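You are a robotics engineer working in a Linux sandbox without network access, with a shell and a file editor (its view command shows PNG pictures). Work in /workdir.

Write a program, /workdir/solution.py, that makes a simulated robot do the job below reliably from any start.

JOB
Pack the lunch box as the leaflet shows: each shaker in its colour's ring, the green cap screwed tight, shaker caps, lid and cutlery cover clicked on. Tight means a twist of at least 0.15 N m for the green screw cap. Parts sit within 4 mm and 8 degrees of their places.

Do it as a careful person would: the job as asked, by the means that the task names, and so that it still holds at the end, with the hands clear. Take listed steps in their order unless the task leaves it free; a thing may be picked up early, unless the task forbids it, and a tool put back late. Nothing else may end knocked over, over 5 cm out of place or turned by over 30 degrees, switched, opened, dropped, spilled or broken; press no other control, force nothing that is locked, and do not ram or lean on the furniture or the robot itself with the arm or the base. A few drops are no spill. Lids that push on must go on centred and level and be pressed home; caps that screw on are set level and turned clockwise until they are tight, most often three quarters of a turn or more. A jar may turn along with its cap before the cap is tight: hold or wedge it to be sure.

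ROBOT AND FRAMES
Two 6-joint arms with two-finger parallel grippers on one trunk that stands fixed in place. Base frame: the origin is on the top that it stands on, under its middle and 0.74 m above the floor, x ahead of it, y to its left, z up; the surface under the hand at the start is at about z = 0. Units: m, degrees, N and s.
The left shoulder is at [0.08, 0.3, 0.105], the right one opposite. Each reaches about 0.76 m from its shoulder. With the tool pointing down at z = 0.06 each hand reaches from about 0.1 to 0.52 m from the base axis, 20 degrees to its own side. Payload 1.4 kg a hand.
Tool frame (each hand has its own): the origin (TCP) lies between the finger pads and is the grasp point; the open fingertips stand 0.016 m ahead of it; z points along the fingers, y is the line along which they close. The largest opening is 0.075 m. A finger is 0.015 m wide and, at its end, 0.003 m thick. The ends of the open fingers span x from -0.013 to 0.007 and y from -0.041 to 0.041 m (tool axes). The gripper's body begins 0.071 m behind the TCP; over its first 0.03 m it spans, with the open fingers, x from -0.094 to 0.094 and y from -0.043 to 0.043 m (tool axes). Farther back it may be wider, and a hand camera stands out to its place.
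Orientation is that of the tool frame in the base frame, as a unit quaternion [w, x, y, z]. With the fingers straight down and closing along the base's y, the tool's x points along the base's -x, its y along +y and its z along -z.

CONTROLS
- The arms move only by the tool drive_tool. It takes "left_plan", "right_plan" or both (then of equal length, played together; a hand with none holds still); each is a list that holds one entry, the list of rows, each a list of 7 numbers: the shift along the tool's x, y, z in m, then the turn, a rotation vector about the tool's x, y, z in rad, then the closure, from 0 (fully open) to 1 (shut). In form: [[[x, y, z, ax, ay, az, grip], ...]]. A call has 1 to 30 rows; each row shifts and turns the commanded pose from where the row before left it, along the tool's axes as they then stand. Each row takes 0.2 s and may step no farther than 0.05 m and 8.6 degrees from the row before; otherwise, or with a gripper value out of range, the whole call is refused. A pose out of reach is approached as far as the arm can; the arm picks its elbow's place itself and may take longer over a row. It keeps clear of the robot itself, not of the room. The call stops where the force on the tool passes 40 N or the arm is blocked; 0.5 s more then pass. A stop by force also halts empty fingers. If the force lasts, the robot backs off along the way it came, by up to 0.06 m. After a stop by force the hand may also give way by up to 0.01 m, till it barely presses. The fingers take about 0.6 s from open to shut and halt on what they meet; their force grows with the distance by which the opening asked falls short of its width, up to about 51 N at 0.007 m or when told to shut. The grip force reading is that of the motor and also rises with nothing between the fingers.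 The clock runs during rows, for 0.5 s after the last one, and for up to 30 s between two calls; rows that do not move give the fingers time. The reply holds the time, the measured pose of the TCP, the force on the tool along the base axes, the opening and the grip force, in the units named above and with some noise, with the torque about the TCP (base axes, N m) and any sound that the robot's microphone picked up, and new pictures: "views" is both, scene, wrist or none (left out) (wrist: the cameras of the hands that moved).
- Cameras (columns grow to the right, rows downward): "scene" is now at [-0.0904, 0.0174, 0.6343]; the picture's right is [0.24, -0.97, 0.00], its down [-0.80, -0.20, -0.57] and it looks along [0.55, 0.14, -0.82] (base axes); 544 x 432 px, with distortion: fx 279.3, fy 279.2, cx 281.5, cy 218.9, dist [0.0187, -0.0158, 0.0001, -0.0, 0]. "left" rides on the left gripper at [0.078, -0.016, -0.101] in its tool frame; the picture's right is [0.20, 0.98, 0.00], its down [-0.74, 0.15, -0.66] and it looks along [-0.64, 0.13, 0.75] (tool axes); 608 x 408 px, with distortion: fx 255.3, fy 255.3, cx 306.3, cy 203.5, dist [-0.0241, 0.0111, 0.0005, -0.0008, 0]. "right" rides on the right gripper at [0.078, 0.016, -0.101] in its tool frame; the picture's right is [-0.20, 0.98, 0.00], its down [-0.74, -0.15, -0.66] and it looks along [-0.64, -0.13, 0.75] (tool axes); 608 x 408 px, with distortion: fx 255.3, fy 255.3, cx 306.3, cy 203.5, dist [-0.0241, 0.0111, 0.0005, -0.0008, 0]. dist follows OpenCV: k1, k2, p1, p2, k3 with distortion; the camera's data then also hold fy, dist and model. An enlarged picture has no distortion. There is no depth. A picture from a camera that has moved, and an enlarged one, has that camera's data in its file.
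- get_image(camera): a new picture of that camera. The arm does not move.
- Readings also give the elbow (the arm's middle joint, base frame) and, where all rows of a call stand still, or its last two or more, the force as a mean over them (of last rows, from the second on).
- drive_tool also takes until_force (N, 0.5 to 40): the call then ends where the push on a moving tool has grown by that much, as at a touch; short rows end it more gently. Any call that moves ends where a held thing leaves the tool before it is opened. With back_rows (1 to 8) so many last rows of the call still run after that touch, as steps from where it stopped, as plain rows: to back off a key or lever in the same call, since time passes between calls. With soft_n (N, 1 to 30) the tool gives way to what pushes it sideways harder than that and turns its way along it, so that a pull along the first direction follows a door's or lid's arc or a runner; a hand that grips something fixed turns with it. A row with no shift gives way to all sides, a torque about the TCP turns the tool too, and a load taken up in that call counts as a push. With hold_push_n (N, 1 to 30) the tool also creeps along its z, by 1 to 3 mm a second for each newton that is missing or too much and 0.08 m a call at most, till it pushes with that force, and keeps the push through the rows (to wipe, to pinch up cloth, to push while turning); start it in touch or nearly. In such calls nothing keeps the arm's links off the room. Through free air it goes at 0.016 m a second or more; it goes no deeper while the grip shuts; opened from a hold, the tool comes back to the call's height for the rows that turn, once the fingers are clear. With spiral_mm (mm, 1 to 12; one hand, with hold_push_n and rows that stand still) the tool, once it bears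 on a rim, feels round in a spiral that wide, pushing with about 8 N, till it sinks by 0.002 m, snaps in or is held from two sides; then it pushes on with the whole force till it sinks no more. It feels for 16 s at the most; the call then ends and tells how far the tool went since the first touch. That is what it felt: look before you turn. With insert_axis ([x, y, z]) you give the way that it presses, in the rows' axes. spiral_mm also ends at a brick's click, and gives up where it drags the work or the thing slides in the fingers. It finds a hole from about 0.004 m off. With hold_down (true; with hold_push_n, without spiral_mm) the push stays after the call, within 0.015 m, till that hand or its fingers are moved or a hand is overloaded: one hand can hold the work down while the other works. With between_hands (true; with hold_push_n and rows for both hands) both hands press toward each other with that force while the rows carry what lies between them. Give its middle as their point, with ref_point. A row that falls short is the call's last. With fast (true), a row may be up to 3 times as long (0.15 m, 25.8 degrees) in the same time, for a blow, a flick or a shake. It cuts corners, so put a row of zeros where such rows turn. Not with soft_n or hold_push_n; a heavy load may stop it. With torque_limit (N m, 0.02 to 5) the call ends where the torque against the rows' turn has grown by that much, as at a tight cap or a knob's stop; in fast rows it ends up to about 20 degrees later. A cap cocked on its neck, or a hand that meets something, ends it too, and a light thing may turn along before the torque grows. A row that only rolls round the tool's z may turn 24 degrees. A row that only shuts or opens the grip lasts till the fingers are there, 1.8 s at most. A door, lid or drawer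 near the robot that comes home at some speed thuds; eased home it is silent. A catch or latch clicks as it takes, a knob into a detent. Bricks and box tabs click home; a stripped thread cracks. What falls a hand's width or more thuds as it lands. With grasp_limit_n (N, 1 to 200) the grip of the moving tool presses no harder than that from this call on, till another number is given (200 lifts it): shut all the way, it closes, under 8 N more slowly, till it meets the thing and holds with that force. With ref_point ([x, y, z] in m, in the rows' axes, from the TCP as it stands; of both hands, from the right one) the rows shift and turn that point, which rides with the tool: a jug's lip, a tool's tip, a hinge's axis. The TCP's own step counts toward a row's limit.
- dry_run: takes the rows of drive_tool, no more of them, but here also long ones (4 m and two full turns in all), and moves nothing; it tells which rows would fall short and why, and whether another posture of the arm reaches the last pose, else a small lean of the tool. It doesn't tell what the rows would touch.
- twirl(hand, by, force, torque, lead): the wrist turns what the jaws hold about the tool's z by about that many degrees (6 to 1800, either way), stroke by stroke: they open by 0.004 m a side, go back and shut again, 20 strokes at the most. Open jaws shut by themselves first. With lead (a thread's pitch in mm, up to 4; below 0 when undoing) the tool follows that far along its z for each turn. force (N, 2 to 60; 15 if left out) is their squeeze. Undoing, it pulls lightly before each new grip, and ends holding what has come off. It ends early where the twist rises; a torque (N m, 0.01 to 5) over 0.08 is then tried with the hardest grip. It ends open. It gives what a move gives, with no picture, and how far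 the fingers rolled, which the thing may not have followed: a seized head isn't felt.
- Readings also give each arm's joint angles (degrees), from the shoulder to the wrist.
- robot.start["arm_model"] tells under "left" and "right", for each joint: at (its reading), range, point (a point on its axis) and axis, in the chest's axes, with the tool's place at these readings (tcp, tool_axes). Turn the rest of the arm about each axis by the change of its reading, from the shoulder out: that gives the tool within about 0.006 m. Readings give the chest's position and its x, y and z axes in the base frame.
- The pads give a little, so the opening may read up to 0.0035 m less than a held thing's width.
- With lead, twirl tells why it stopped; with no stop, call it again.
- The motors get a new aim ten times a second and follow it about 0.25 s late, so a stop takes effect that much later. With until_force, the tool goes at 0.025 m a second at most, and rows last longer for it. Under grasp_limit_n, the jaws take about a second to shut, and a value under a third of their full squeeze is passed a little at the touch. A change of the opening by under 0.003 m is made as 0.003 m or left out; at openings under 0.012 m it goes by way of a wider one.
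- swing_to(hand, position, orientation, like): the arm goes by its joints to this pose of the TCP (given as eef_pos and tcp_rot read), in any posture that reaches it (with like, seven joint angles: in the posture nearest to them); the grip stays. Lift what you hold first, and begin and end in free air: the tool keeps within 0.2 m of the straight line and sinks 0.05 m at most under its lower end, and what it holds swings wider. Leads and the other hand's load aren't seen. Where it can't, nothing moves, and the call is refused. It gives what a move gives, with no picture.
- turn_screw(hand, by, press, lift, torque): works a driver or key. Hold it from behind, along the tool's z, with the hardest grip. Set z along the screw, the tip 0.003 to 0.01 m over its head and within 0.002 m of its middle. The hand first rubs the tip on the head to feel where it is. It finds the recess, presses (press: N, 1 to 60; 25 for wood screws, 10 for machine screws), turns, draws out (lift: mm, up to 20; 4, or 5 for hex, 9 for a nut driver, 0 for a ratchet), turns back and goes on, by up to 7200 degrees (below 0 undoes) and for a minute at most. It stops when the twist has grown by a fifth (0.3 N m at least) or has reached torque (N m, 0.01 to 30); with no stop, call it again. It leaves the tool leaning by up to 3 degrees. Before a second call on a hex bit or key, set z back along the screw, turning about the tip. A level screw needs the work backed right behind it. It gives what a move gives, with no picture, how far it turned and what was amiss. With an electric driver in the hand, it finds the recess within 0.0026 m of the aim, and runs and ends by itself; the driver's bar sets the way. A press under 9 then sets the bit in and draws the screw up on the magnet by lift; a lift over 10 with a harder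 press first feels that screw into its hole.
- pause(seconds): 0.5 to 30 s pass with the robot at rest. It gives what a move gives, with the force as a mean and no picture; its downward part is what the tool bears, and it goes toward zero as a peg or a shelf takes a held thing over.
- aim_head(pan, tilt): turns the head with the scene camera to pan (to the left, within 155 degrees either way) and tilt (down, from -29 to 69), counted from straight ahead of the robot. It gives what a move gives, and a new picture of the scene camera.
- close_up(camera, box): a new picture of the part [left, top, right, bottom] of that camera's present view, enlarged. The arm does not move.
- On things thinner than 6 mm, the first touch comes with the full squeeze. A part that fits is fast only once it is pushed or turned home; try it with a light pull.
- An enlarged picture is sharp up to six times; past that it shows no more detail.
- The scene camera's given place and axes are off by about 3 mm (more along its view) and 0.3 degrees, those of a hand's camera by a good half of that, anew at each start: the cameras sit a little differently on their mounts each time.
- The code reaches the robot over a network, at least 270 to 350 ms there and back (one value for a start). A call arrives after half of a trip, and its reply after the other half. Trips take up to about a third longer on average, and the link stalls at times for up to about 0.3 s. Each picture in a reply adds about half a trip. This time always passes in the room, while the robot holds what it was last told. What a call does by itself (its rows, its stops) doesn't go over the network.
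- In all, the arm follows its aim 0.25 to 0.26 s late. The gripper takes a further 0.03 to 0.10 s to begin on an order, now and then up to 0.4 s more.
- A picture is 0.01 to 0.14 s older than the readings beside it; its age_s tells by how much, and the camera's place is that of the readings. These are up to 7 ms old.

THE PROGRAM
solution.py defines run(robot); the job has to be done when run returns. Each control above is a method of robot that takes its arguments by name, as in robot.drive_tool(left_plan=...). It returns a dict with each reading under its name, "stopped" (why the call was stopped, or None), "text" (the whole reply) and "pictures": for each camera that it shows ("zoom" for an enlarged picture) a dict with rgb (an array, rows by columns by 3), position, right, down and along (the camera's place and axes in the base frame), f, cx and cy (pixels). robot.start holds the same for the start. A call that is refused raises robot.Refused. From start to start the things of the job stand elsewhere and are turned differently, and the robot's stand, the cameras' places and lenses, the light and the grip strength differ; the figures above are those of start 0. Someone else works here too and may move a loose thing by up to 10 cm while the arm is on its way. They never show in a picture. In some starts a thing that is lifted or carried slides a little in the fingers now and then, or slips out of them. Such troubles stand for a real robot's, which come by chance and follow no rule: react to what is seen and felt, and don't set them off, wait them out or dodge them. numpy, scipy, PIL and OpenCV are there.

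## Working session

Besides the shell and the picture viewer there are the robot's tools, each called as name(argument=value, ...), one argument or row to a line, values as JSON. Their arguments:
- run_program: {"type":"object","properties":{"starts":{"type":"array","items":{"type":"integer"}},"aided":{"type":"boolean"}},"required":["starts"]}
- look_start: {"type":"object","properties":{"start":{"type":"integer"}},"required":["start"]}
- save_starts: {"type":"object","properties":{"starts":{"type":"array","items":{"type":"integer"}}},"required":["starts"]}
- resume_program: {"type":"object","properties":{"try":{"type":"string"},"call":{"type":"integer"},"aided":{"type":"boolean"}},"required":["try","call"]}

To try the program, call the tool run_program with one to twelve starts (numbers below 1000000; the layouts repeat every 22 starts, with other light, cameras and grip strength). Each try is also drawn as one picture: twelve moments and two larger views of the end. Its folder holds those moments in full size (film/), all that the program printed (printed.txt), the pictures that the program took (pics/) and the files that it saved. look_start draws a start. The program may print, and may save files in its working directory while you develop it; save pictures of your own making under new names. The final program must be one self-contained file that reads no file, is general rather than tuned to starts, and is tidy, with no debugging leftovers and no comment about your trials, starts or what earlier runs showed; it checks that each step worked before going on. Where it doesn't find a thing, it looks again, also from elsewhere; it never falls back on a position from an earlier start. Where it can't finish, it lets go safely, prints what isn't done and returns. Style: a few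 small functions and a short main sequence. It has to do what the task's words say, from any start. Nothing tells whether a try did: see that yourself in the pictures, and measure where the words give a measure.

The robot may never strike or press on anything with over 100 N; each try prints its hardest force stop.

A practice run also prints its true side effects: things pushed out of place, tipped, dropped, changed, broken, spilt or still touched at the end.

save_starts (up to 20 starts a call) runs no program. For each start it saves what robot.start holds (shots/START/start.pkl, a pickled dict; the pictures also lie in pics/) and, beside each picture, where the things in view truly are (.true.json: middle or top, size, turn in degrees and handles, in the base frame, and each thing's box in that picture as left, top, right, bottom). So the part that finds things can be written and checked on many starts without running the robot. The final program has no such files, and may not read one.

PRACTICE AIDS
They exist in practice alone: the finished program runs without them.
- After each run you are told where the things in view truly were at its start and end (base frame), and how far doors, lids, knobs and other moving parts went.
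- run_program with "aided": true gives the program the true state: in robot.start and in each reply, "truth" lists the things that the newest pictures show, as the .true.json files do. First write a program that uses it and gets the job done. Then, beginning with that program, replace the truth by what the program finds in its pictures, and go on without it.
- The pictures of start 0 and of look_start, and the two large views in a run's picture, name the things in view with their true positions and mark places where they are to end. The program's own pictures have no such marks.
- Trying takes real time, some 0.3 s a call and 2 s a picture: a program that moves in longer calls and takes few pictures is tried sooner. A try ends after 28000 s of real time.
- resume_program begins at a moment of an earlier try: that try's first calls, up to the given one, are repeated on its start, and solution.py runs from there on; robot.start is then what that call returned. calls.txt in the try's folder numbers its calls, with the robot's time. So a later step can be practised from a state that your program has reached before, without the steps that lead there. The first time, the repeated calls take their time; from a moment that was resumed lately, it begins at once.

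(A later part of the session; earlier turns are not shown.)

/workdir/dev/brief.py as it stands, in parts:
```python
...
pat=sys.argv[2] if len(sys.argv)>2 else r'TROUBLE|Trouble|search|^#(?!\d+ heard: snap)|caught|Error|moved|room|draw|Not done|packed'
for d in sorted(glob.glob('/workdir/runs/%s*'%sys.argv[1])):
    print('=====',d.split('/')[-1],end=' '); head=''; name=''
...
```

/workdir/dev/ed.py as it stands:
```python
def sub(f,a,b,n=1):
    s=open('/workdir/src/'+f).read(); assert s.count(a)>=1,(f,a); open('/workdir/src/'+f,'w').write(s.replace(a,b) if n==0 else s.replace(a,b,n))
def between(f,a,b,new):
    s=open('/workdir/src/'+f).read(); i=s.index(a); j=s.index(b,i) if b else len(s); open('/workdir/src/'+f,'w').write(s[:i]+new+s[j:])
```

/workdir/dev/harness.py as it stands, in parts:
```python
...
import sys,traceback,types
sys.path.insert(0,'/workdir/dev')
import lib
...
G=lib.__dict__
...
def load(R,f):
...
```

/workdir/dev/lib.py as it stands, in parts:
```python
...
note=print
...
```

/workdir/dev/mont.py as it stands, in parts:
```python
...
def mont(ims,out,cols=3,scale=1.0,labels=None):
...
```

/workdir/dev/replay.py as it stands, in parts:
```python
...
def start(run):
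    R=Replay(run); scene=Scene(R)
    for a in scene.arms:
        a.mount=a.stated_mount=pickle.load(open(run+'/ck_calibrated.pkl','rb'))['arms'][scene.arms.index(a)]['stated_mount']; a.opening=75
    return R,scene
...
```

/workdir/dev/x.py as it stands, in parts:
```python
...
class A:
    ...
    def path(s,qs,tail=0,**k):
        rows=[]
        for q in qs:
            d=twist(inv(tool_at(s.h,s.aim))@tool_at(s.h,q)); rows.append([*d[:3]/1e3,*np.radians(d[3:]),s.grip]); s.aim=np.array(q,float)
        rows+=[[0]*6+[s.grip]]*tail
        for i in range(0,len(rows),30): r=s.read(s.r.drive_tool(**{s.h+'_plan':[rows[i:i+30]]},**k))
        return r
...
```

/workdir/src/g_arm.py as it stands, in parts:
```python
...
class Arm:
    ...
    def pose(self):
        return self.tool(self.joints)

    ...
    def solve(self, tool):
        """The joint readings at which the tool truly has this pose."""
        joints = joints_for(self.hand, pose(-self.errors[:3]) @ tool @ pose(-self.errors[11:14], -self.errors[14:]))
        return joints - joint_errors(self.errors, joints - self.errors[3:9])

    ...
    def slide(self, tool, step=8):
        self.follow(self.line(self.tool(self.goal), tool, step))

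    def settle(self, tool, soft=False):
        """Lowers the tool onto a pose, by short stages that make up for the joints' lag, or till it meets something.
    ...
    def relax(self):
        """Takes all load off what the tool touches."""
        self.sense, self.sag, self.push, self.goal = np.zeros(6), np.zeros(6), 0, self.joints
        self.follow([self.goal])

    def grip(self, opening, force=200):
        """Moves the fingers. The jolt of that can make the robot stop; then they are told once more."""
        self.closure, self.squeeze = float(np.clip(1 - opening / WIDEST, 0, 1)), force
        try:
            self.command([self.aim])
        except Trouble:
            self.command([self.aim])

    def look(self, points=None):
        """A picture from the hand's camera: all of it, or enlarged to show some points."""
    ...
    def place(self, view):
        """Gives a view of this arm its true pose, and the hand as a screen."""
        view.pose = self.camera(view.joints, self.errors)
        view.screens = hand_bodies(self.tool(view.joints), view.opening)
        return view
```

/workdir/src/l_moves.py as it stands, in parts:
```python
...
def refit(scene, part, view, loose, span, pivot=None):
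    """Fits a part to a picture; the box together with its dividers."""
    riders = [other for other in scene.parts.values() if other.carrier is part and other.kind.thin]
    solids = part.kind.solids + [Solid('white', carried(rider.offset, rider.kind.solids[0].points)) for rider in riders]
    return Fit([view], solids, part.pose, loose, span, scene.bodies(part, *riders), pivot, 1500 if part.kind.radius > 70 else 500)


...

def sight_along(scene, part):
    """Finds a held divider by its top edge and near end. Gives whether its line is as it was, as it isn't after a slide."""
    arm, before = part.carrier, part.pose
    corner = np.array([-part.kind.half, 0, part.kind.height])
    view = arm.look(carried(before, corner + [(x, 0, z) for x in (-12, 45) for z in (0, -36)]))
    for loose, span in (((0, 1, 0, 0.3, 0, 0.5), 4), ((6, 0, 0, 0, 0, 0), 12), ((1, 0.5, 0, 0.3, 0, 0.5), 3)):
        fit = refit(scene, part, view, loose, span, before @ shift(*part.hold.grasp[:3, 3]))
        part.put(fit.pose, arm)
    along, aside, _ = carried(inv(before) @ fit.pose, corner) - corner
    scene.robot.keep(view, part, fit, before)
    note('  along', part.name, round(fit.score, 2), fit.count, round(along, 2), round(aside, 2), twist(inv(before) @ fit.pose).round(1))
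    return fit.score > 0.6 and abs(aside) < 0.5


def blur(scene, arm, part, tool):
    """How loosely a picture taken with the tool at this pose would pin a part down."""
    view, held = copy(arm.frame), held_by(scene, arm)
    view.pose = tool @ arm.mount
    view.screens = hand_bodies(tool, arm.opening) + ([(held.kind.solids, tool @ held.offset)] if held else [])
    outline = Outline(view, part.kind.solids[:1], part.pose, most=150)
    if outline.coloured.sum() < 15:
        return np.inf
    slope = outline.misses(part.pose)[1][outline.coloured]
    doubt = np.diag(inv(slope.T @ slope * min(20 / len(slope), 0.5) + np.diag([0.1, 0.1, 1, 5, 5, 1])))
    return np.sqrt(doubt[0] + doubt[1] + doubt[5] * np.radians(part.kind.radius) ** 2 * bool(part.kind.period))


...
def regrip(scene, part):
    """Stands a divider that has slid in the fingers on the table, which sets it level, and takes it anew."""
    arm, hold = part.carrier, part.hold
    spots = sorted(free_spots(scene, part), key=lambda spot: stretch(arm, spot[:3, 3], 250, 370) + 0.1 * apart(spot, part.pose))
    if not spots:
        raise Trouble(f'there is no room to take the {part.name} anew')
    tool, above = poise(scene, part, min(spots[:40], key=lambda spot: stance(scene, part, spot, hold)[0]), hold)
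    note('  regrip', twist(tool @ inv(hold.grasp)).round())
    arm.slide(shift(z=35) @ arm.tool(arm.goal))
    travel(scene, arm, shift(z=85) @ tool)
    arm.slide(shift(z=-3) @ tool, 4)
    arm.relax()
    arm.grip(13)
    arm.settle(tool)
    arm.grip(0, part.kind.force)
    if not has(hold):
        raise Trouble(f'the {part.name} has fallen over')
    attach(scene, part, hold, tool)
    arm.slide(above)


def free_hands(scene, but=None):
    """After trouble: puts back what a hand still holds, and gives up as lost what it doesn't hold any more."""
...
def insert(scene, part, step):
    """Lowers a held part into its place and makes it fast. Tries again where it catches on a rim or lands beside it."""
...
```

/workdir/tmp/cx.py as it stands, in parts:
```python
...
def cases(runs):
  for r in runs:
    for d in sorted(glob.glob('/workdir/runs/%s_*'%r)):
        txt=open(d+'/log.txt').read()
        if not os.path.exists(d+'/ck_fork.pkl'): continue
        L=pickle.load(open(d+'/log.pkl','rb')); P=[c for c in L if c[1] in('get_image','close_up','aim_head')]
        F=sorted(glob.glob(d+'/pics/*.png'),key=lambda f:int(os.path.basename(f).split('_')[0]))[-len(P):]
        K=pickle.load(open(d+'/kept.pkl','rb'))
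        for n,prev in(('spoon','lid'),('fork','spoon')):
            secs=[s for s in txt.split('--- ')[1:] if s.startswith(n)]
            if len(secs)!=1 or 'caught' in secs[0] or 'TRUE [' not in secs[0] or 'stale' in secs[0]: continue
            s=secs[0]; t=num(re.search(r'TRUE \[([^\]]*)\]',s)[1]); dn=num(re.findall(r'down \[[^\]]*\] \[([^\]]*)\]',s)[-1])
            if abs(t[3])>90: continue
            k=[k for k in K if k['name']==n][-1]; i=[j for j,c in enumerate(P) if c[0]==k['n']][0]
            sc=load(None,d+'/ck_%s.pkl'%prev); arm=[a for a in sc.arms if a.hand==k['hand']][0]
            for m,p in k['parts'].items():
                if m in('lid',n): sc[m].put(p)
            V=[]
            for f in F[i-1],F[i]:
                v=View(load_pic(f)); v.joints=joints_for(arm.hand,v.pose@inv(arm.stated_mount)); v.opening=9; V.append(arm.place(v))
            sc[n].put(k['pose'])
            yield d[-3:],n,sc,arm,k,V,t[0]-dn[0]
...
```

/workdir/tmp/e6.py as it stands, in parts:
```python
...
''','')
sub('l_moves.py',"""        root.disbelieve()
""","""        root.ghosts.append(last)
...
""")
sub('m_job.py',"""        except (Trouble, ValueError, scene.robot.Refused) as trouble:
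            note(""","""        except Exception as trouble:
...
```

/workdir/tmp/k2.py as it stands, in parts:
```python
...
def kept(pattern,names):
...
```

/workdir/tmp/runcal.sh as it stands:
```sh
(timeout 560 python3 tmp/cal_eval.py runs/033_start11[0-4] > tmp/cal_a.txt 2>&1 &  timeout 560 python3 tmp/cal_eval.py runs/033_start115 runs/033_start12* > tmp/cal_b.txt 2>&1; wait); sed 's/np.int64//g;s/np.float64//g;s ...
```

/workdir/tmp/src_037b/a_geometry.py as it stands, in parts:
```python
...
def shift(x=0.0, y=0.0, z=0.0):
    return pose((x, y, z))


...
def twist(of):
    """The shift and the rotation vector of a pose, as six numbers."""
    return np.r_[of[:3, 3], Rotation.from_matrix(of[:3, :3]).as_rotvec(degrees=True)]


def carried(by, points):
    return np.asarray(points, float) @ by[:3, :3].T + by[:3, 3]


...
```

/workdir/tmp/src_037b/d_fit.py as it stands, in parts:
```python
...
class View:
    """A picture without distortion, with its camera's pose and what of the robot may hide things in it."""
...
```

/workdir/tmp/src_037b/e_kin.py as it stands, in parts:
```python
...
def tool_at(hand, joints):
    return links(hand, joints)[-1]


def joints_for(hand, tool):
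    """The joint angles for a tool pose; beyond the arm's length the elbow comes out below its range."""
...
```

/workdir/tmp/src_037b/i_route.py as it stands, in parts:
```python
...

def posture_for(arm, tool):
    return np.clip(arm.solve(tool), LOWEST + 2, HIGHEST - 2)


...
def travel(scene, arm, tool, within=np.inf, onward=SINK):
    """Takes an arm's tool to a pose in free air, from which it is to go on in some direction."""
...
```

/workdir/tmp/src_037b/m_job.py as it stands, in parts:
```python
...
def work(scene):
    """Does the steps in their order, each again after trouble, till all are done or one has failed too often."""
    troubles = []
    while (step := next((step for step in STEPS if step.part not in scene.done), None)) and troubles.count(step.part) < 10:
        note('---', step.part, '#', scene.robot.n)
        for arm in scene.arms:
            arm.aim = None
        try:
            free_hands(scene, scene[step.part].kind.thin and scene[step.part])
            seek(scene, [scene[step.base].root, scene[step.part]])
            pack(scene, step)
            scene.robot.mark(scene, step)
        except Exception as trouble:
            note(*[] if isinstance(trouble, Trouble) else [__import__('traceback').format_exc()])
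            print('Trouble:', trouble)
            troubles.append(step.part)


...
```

View /workdir/tmp/a.png

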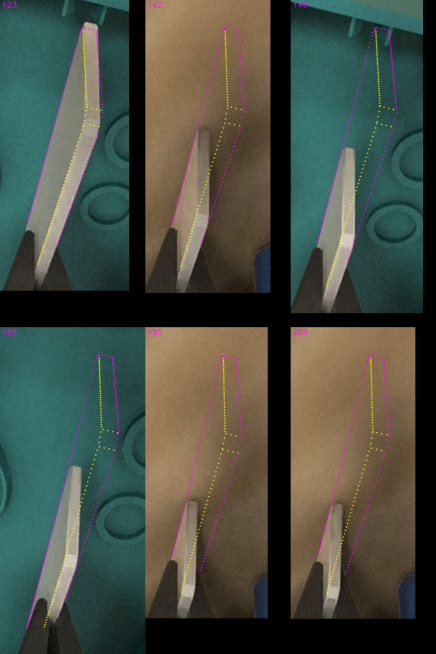

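```bash
cd /workdir; python3 - <<'E'
import sys; sys.path.insert(0,'dev')
from ed import *
between('l_moves.py','def sight_along(scene, part):','def blur(','''def slid(part):
    """How far along a held part the fingers are from where its hold has them."""
    return inv(part.offset)[0, 3] - part.hold.grasp[0, 3]


def sight_along(scene, part):
    """Finds a held divider by its top edge and near end. Gives whether its line is as it was, as it isn't after a slide."""
    arm, before, fits = part.carrier, part.pose, []
    corner = np.array([-part.kind.half, 0, part.kind.height])
    view = arm.look(carried(before, corner + [(x, 0, z) for x in (-12, 45) for z in (0, -36)]))
    for along in (0, 14, -14, 28, 42):
        if not fits or fits[-1].score < 0.8:
            part.put(before @ shift(x=along), arm)
            for loose, span in (((0, 1, 0, 0.3, 0, 0.5), 4), ((6, 0, 0, 0, 0, 0), 12), ((1, 0.5, 0, 0.3, 0, 0.5), 3)):
                fit = refit(scene, part, view, loose, span, before @ shift(*part.hold.grasp[:3, 3]))
                part.put(fit.pose, arm)
            fits.append(fit)
    fit = max(fits, key=lambda each: each.score)
    part.put(fit.pose if fit.score > 0.6 else before, arm)
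    along, aside, _ = carried(inv(before) @ fit.pose, corner) - corner
    scene.robot.keep(view, part, fit, before)
    note('  along', part.name, round(fit.score, 2), fit.count, round(along, 2), round(aside, 2), twist(inv(before) @ fit.pose).round(1), [round(each.score, 2) for each in fits])
    return fit.score > 0.6 and abs(aside) < 0.5 and abs(slid(part)) < 12


''')
sub('l_moves.py','''    travel(scene, arm, shift(z=85) @ tool)
    arm.slide(shift(z=-3) @ tool, 4)
    arm.relax()
    arm.grip(13)
    arm.settle(tool)
''','''    down = tool @ inv(hold.grasp) @ shift(x=slid(part)) @ hold.grasp
    travel(scene, arm, shift(z=85) @ down)
    arm.slide(shift(z=-3) @ down, 4)
    arm.relax()
    arm.grip(13)
    arm.settle(tool)
''')
E
cat > tmp/sa.py <<'E'
import sys; sys.path.insert(0,'/workdir/dev')
import os; os.chdir('/workdir/tmp')
from harness import *
class Rb:
    n=0
    def keep(s,*a): pass
for r in sys.argv[1:]:
  for d in sorted(glob.glob('/workdir/runs/%s*'%r)):
    if not os.path.exists(d+'/kept.pkl'): continue
    for k in pickle.load(open(d+'/kept.pkl','rb')):
        if 'divider' not in k['name']: continue
        sc=load(None,d+'/ck_calibrated.pkl'); sc.robot=Rb(); arm=[a for a in sc.arms if a.hand==k['hand']][0]
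        for m,p in k['parts'].items(): sc[m].put(p)
        v=View.__new__(View); v.__dict__.update(k['view']); v.smooth=cv2.GaussianBlur(np.float32(v.rgb),(0,0),.7); arm.joints=v.joints; arm.place(v); arm.look=lambda p:v
        part=sc[k['name']]; part.hold=Hold(arm,*k['hold']); part.put(k['guess'],arm); out=[]; G['note']=lambda *a:out.append(a)
        ok=sight_along(sc,part)
        if len(out[0][-1])>1: print(d[-3:],k['n'],ok,*out[0][2:6],[float(x) for x in out[0][-1]],'slid %.1f'%slid(part))
E
python3 tmp/sa.py 038 037 2>&1 | tail -50
```

```text
168 142 False 0.97 133 25.96 0.91 [0.35, 0.97] slid -26.3
168 146 False 1.0 144 25.69 0.09 [0.38, 1.0] slid -26.6
168 154 False 0.95 131 27.44 1.03 [0.36, 0.95] slid -27.6
168 158 False 0.99 142 26.11 0.01 [0.36, 0.99] slid -28.0
168 168 False 0.97 132 27.58 1.03 [0.35, 0.97] slid -27.9
168 172 False 1.0 130 27.31 0.15 [0.38, 1.0] slid -28.1
168 181 False 0.95 134 27.4 0.8 [0.37, 0.95] slid -26.2
168 185 False 0.99 182 18.57 -1.8 [0.49, 0.99] slid -18.7
168 195 False 0.98 88 40.38 0.86 [0.2, 0.23, 0.16, 0.34, 0.98] slid -40.4
168 201 False 1.0 88 39.7 0.38 [0.22, 0.22, 0.19, 0.69, 1.0] slid -40.4
168 209 False 0.98 91 40.29 0.98 [0.2, 0.24, 0.17, 0.33, 0.98] slid -40.9
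168 213 False 0.98 90 39.56 0.27 [0.2, 0.23, 0.19, 0.67, 0.98] slid -40.3
168 221 False 0.98 74 41.43 1.33 [0.18, 0.22, 0.16, 0.36, 0.98] slid -43.5
168 225 False 1.0 74 40.83 0.19 [0.19, 0.2, 0.17, 0.37, 1.0] slid -43.7
168 233 False 0.99 77 41.47 1.1 [0.19, 0.21, 0.15, 0.33, 0.99] slid -43.6
168 237 False 0.99 76 40.51 0.19 [0.19, 0.19, 0.18, 0.65, 0.99] slid -43.6
168 245 False 0.98 89 42.27 0.92 [0.19, 0.23, 0.16, 0.38, 0.98] slid -41.7
168 251 False 0.99 89 42.11 0.13 [0.21, 0.22, 0.18, 0.57, 0.99] slid -41.3
168 259 False 0.96 89 41.73 1.15 [0.2, 0.23, 0.17, 0.37, 0.96] slid -41.5
168 263 False 0.99 90 40.17 0.14 [0.21, 0.22, 0.18, 0.36, 0.99] slid -40.9
168 271 False 0.97 61 43.9 0.95 [0.15, 0.19, 0.13, 0.34, 0.97] slid -45.9
170 141 False 0.71 247 1.16 -0.55 [0.7, 0.71, 0.7, 0.47, 0.45] slid 0.0
171 101 True 0.71 217 3.21 0.35 [0.71, 0.71, 0.43, 0.71, 0.41] slid -2.3
171 137 True 0.65 146 1.48 -0.04 [0.64, 0.65, 0.65, 0.34, 0.0] slid -2.7
173 101 False 0.45 234 5.23 0.7 [0.45, 0.38, 0.38, 0.37, 0.1] slid 0.6
182 118 True 0.65 224 1.19 -0.27 [0.65, 0.65, 0.51, 0.53, 0.46] slid -1.5
182 151 False 0.75 124 -0.99 -0.82 [0.74, 0.72, 0.75, 0.33, 0.73] slid 1.1
157 120 True 0.65 243 0.85 0.32 [0.64, 0.65, 0.3, 0.31, 0.42] slid -0.6
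160 154 True 0.75 148 2.21 0.28 [0.75, 0.74, 0.4, 0.31, 0.43] slid -1.3
```

```bash
cd /workdir; python3 - <<'E'
import glob,sys
sys.path.insert(0,'dev')
from mont import mont
g=lambda r,n:sorted(glob.glob('runs/%s/fits/%03d_*divider*'%(r,n)),key=lambda f:__import__('os').path.getmtime(f))[-1]
mont([g('038_start173',101),g('038_start173',106),g('038_start182',118),g('038_start171',137)],'tmp/a.png',4,0.7,[101,106,118,137])
E
```

```text
(no output)
```

View /workdir/tmp/a.png

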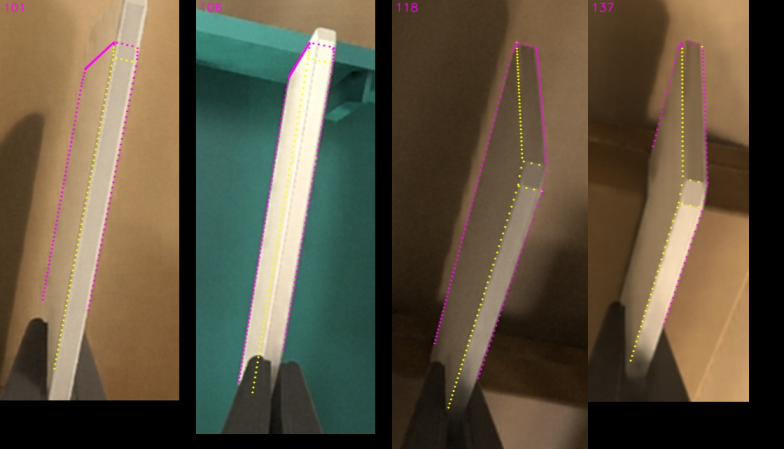

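```bash
cd /workdir; cat > tmp/xc.py <<'E'
import sys,pickle; sys.path.insert(0,'/workdir/dev')
from lib import *
d='/workdir/runs/'+sys.argv[1]; h=sys.argv[2]; a,b=map(int,sys.argv[3:5])
L=pickle.load(open(d+'/log.pkl','rb')); G={g[0]:g for g in pickle.load(open(d+'/lags.pkl','rb')) if g[1]==h}
for n,name,k,r in L:
    if a<=n<=b and h+'_eef_pos' in r:
        j=r[h+'_joint angles']; print(n,name[:5],len(k.get(h+'_plan',[[]])[0]),j[:2]+j[3:],[round(1000*x) for x in r[h+'_eef_pos']],'op %.1f'%(1000*r[h+'_opening']),r[h+'_grasp_force'],r[h+'_contact_force'],'aim',G[n][4].round(1) if n in G else '')
E
python3 tmp/xc.py 038_start171 right 632 644
```

```text
633 drive 13 [30.4, 79.3, 6.0, 54.5, 91.8, -0.9] [615, 19, 22] op 40.8 0.2 [7.3, 2.9, 1.3] aim [30.7 64.1 30.3 38.3 92.6 -0.4]
634 drive 8 [30.4, 79.3, 6.0, 54.3, 91.9, -1.2] [616, 19, 22] op 40.8 0.1 [5.9, 2.8, 0.6] aim [30.6 63.  31.4 37.1 92.6 -0.4]
635 drive 8 [30.3, 79.2, 6.0, 53.9, 91.9, -1.1] [618, 18, 24] op 40.8 0.0 [7.5, 3.8, 0.6] aim [30.6 62.  32.6 36.  92.5 -0.4]
636 drive 8 [30.4, 78.9, 6.0, 53.2, 91.9, -1.0] [620, 21, 30] op 40.8 0.0 [7.1, 3.7, -0.4] aim [30.6 60.9 33.7 34.8 92.5 -0.4]
637 drive 8 [30.4, 78.3, 6.0, 53.0, 92.0, -0.9] [621, 22, 36] op 40.8 0.0 [5.9, 3.7, 0.1] aim [30.6 59.9 34.8 33.7 92.4 -0.3]
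638 drive 8 [30.3, 77.9, 6.0, 52.6, 91.8, -0.7] [623, 23, 42] op 40.8 0.0 [5.9, 3.1, 0.1] aim [30.6 58.8 35.9 32.7 92.4 -0.4]
640 drive 9 [29.6, 79.0, 6.0, 54.1, 91.3, -1.5] [620, 13, 26] op 40.8 0.0 [7.2, 3.2, 2.0] aim [29.9 64.9 29.  38.8 91.9 -1. ]
641 drive 8 [29.7, 78.2, 7.6, 51.9, 91.3, -1.8] [625, 16, 29] op 40.8 0.1 [2.3, 1.1, -1.2] aim [29.9 63.9 30.  37.8 91.9 -1. ]
642 drive 8 [28.0, 79.0, 6.1, 52.8, 90.0, -2.7] [632, 2, 28] op 40.8 0.0 [6.3, 3.8, 2.7] aim [29.8 62.8 31.1 36.7 91.9 -0.9]
643 swing 0 [28.0, 78.2, 8.0, 51.9, 90.0, -2.7] [632, 2, 27] op 40.8 0.0 [1.4, 1.9, 2.0] aim 
644 swing 0 [28.0, 78.0, 8.5, 51.7, 90.1, -2.7] [632, 2, 26] op 40.8 0.0 [-0.3, -0.4, -0.5] aim 
```

```bash
cd /workdir; python3 tmp/xc.py 038_start171 right 624 632;  python3 tmp/xc.py 038_start171 right 645 648; python3 - <<'E'
import pickle,glob,numpy as np
for f in sorted(glob.glob('/workdir/runs/03[3-8]_*/log.pkl')):
    L=pickle.load(open(f,'rb')); m=[(r[h+'_joint angles'][3],n,h) for n,_,k,r in L for h in('left','right') if h+'_joint angles' in r]
    if m and min(m)[0]<21: print(f.split('/')[-2],min(m))
E
```

```text
624 drive 0 [-76.6, -16.1, 75.2, 76.3, 90.2, -1.4] [119, -557, 334] op 47.8 0.0 [-0.3, 0.2, 0.7] aim 
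625 drive 0 [-76.6, -16.1, 75.2, 76.3, 90.2, -1.4] [119, -557, 334] op 47.8 0.1 [-0.4, 0.2, 0.1] aim 
626 swing 0 [-76.6, -16.1, 75.2, 76.3, 90.2, -1.4] [119, -557, 334] op 47.8 0.0 [-0.9, -0.5, -0.1] aim 
627 drive 0 [-76.6, -16.1, 75.2, 76.3, 90.2, -1.4] [119, -557, 334] op 47.8 0.0 [0.2, -0.6, -0.3] aim 
628 drive 0 [-76.6, -16.1, 75.2, 76.3, 90.2, -1.4] [119, -557, 334] op 47.8 0.0 [0.1, -0.7, -0.2] aim 
629 swing 0 [-76.6, -16.1, 75.3, 76.3, 90.2, -1.4] [119, -557, 333] op 47.8 0.1 [0.0, -0.9, 2.9] aim 
630 drive 30 [25.9, 78.1, 1.9, 56.4, 77.7, -15.4] [628, 3, 59] op 53.8 0.1 [1.2, 0.7, 7.2] aim [ 28.   63.4  29.9  40.8  80.2 -13.2]
631 drive 6 [27.8, 79.3, 5.8, 56.5, 79.5, -13.8] [611, 13, 21] op 53.8 0.0 [6.5, 2.3, 0.4] aim [ 28.   63.4  29.9  40.8  80.2 -13.2]
645 drive 30 [-67.3, -16.3, 76.8, 74.2, 89.8, 0.8] [165, -548, 331] op 40.8 0.0 [0.1, 1.6, -2.4] aim [-75.4 -16.   76.   73.8  89.2   0.6]
646 drive 4 [-75.2, -16.5, 76.8, 74.2, 89.5, 0.8] [131, -559, 332] op 40.8 0.1 [-0.5, 0.4, -1.5] aim [-75.4 -16.   76.   73.8  89.2   0.6]
647 swing 0 [-75.2, -16.5, 76.8, 74.2, 89.5, 0.8] [131, -559, 332] op 40.8 0.1 [0.5, 1.2, -1.7] aim 
648 drive 0 [-75.2, -16.5, 76.7, 74.2, 89.5, 0.8] [130, -559, 333] op 40.8 0.1 [0.3, 1.5, -2.4] aim 
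037_start162 (18.6, 805, 'right')
038_start171 (1.9, 630, 'right')
```

```bash
cd /workdir; cat > tmp/x2.py <<'E'
import sys,pickle,glob; sys.path.insert(0,'/workdir/dev')
from lib import *
out=[]
for d in sorted(glob.glob('/workdir/runs/03[5-8]_*')):
    L={c[0]:c for c in pickle.load(open(d+'/log.pkl','rb'))}; G=pickle.load(open(d+'/lags.pkl','rb'))
    last={}
    for g in G:
        n,h=g[:2]; rows=np.array(L[n][2][h+'_plan'][0])[:,:6]/ROW_UNITS
        if len(rows)==30 and n+1 in L and h+'_plan' in L[n+1][2] and any(x[0]==n+1 and np.allclose(x[4],g[4]) for x in G): last[h]=rows; continue
        if h in last: rows=np.r_[last.pop(h),rows]
        T=tool_at(h,g[4]); J=[]
        for r in rows[::-1]: J.append(joints_for(h,T)); T=T@inv(pose(r[:3],r[3:]))
        e=np.array(J)[::-1,2]
        if e.min()<25: out.append((d[-3:],n,h,e.min().round(1),L[n][3][h+'_joint angles'][3]))
        if d.endswith('171') and n==631: print(e.round(0))
print(len(out),out[:40])
E
python3 tmp/x2.py | sed 's/np.float64//g'
```

```text
[74. 74. 72. 69. 66. 64. 61. 58. 56. 53. 50. 48. 46. 43. 41. 39. 37. 35. 32. 30. 28. 26. 23. 21. 21. 23. 25. 27. 28. 28. 29. 29. 30. 30. 30. 30.]
85 [('138', 474, 'left', (21.4), 125.6), ('138', 743, 'left', (21.2), 131.3), ('139', 193, 'left', (23.5), 118.3), ('139', 227, 'left', (21.3), 49.2), ('140', 104, 'left', (21.1), 101.9), ('140', 241, 'right', (21.3), 33.6), ('144', 330, 'left', (21.1), 42.1), ('144', 345, 'left', (23.8), 132.4), ('144', 617, 'left', (21.4), 32.0), ('144', 631, 'left', (21.3), 113.3), ('144', 768, 'left', (21.5), 84.6), ('146', 321, 'left', (21.1), 42.8), ('146', 337, 'left', (21.5), 121.5), ('146', 781, 'left', (21.4), 38.0), ('146', 827, 'left', (21.3), 128.1), ('147', 813, 'left', (21.3), 27.4), ('147', 817, 'left', (21.2), 33.1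), ('148', 684, 'left', (21.4), 121.5), ('148', 749, 'left', (21.3), 111.9), ('149', 153, 'left', (21.4), 31.4), ('149', 157, 'left', (21.6), 76.1), ('149', 172, 'right', (21.3), 125.3), ('150', 855, 'left', (22.2), 35.1), ('154', 329, 'right', (22.7), 36.7), ('154', 347, 'right', (21.2), 54.6), ('154', 385, 'right', (22.6), 51.1), ('155', 808, 'left', (21.4), 127.2), ('156', 760, 'left', (21.0), 32.1), ('156', 777, 'left', (21.3), 139.8), ('157', 730, 'left', (21.3), 127.6), ('157', 791, 'left', (21.3), 133.0), ('159', 432, 'left', (23.2), 34.7), ('159', 447, 'left', (21.5), 128.6), ('159', 800, 'right', (21.4), 75.5), ('160', 307, 'left', (23.5), 55.5), ('160', 324, 'left', (23.6), 140.6), ('160', 493, 'left', (21.2), 128.1), ('161', 229, 'right', (21.3), 73.8), ('161', 370, 'right', (21.3), 42.0), ('161', 417, 'right', (21.6), 61.4)]
```

```bash
cd /workdir; python3 - <<'E'
import sys; sys.path.insert(0,'dev')
from ed import *
sub('i_route.py',"""def posture_for(arm, tool):
    return np.clip(arm.solve(tool), LOWEST + 2, HIGHEST - 2)""","""def posture_for(arm, tool):
    \"\"\"A posture for a pose on the way. A nearly straight elbow might flip through.\"\"\"
    return np.clip(arm.solve(tool), LOWEST + (2, 2, 8, 2, 2, 2), HIGHEST - 2)""")
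E
source dev/sh.sh; L 038_start166 "green cap" 12; L 038_start181 "green cap" 26 | grep -v settle;  L 038_start182 "cover" 50 | grep -v settle | tail -32
```

```text
--- green cap # 537
plan green cap 8.9 ('left', 24.0) None 2.6 1.4
 locate green cap 0.88 144 [ 1.3 0.2 -1.1 0. 0. 0. ]
 locate green cap 0.81 381 [ 0.4 -0.1 0.2 -0. 0. 0. ]
 settle 0 0.6 [-2.8 -0.1 -3.9]
 grasp green cap [-2.8 -0.1 -3.9 -0.1 -0.4 -0. ] opening 59.6 43 0.1

Trouble: the fingers missed the green cap
--- green cap # 555
plan green cap 12.2 ('right', 24.0) [220. 0. 0.] 2.7 1.4
 locate green cap 0.86 152 [-1.1 0.9 -0.6 0. 0. 0. ]
 locate green cap 0.84 382 [ 0.2 0.1 0. -0. 0. -0. ]
--- green cap # 602
plan green cap 1.6 ('left', 0.0) None 0.0 1.6
 locate green cap 0.9 149 [-0.6 0.9 2.7 -0. -0. -0. ]
 locate green cap 0.85 392 [0. 0.3 0. 0. 0. 0. ]
 grasp green cap [ 0.4 -0.2 0.5 0. 0.3 -0.1] opening 41.8 43 45.1
 in hand green cap 0.83 308 [ 1. 0.1 0.4 0. -0. 0. ]
 locate box 0.78 473 [ 1.5 -0.4 0.1 -0. 0.2 -0.1]
 caught [-1.2 -1.6 10.4 -0.3 0.7 0.4]
 in hand green cap 0.87 313 [-0.2 0. 0.7 0. -0. -0. ]
 locate box 0.74 529 [-1.6 -0.2 0.5 0. 0.3 -0.1]
 turn 14 0.07 1.08 [ 0.4 0.2 3.5 0.2 1.1 -28.9] [0.7, 1.4, 16.7]
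 turn 14 0.05 0.73 [ -0.2 -0.4 1.2 0.5 0.3 -29.3] [-1.6, 1.0, 13.6]
 turn 14 0.09 0.74 [ -1.7 0.4 2.2 0.5 0.6 -29.3] [-0.4, 1.3, 14.9]
 turn 14 0.09 0.73 [ 0.1 -0.1 0.9 0.6 0.2 -29.3] [-1.3, 1.0, 14.7]
 turn 14 0.07 0.97 [ -0.8 0.6 1.3 0.5 0.7 -29. ] [-0.5, 1.1, 14.2]
 turn 14 0.06 0.51 [ -0.4 -0.3 1.5 0.6 0.2 -29.5] [-1.0, 1.9, 14.5]
 turn 14 0.05 0.85 [ -1.9 1.1 1.9 0.8 0.7 -29.1] [0.3, 0.3, 15.5]
 turn 14 0.01 0.51 [ -0.3 -0.2 0.6 0.6 0.2 -29.5] [-1.2, 0.3, 13.2]
 turn 14 0.04 0.63 [ -1.2 0.3 1.5 0.4 0.9 -29.4] [-1.4, 0.5, 13.9]
 turn 14 0.25 1.9 [ 1.3 -1.5 1.4 0.5 -0. -28.1] [-0.1, 0.9, 14.5]
 turn 26 0.34 2.5 [ -0.9 0.8 0. 1.2 1. -27.5] [1.2, 2.2, 24.9]
 down [ -0.9 0.8 0. 1.2 1. -27.5] [-0.9 0.8 0. ]
 TRUE [ 28.3 36.8 38. 137. ] tilt 0 top 53
 side view 0.7 [ 60. 0. 15. -1. -45. 1.]
 locate lid 0.94 634 [ 0.1 0.2 0.4 -0. -0.1 0.1]
 side view 0.99 [148. -26. 15. 31. -37. 76.]
 locate cover 0.83 264 [-0.9 0. 1.1 0.2 0. 0.2]
 locate cover 0.97 368 [-2.9 1.9 -2.7 -0. -0. -0.5]
 locate cover 0.96 381 [ 0. 0.5 -0.1 -0. 0. -0. ]
 grasp cover [ 0.1 -0.1 -0.2 0.1 0.1 0.2] opening 11.1 12 51.9
 side view 1.07 [46. 39. 15. 0. -0. 40.]
 in hand cover 0.88 401 [-1.2 0.1 0.2 -0.1 0.1 0.1]
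 locate lid 0.85 313 [ 0.8 -0.1 0.3 -0.1 -0. -0.5]
 press 8 [-1.2 -1. 6.3 0.1 0.6 -0.2] 15.4
#776 the left tool went since the first touch: [0.0021, -0.0004, -0.0023]
 felt [ 1. -0.1 5.3 -0.2 0.9 -0.4]
 press 8 [-0.6 0.4 4. -0.1 1.4 -0.4] 5.4
 press 14 [-1.9 0.8 2.9 0. 1.8 -0.4] 11.3
 press 20 [-2.4 0.7 2.1 -0.1 2. -0.5] 17.6
 press 26 [-3. 0.7 0.8 -0.2 2.2 -0.4] 23.3
 press 31 [-3. -1.2 -1.7 -0.9 2.1 -0.5] 25.2
 press 36 [-3.5 -1.3 -2.2 -0.9 2.2 -0.5] 30.1
 press 42 [-3.9 -1.2 -3. -0.9 2.4 -0.5] 35.5
 caught [-3.9 -1.2 -3. -0.9 2.4 -0.5]
 side view 1.13 [46. 39. 15. 0. -0. 40.]
 in hand cover 0.9 405 [-0.2 0.1 -0.1 -0. 1.4 -0. ]
 locate lid 0.86 312 [ 0.6 -0. 0.3 -0.1 -0. -0.5]
 press 8 [-3.3 -0. 1.3 -0.1 1. -0.2] 10.0
 press 14 [-4.4 0.5 0.1 -0. 1.3 -0.1] 15.0
#799 heard: snap
 press 20 [-5.3 0.7 -1.1 -0.1 1.3 -0.3] 19.7
 down [-5.3 0.7 -1.1 -0.1 1.3 -0.3] [ 5.3 -0.7 -1.1]
 TRUE [ 0. 0. 66. -180.] tilt 0 top 87
== checkpoint cover call 802 t 1779.2 cpu 76
The lunch box is packed.
```

```bash
cd /workdir; python3 - <<'E'
import sys; sys.path.insert(0,'dev')
from ed import *
sub('m_job.py',"free_hands(scene, scene[step.part].kind.thin and scene[step.part])","free_hands(scene, scene[step.part].kind.thin and troubles.count(step.part) % 4 < 3 and scene[step.part])")
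E
(for i in 2 9 16; do python3 tmp/dry.py $i 2>&1 | tail -3 | cut -c1-100 & done; wait); rm -rf fits log.txt
```

```text
16 [199. 521. -90.] 27s 485 calls | longD 2 l12.0 | shortD 5 l24.0 | F1 4 l12.0 | F2 4 l0.0 | ice pa
2 [235. 328. 178.] 31s 538 calls !!room [-48.   0.  -0.   0.  -0. 100.] [112.   0.] left 0 | longD 2
9 [305. 270. -91.] 33s 522 calls | longD 2 l12.0 | shortD 6 l24.0 | F1 4 l12.0 | F2 4 l0.0 | ice pac
```

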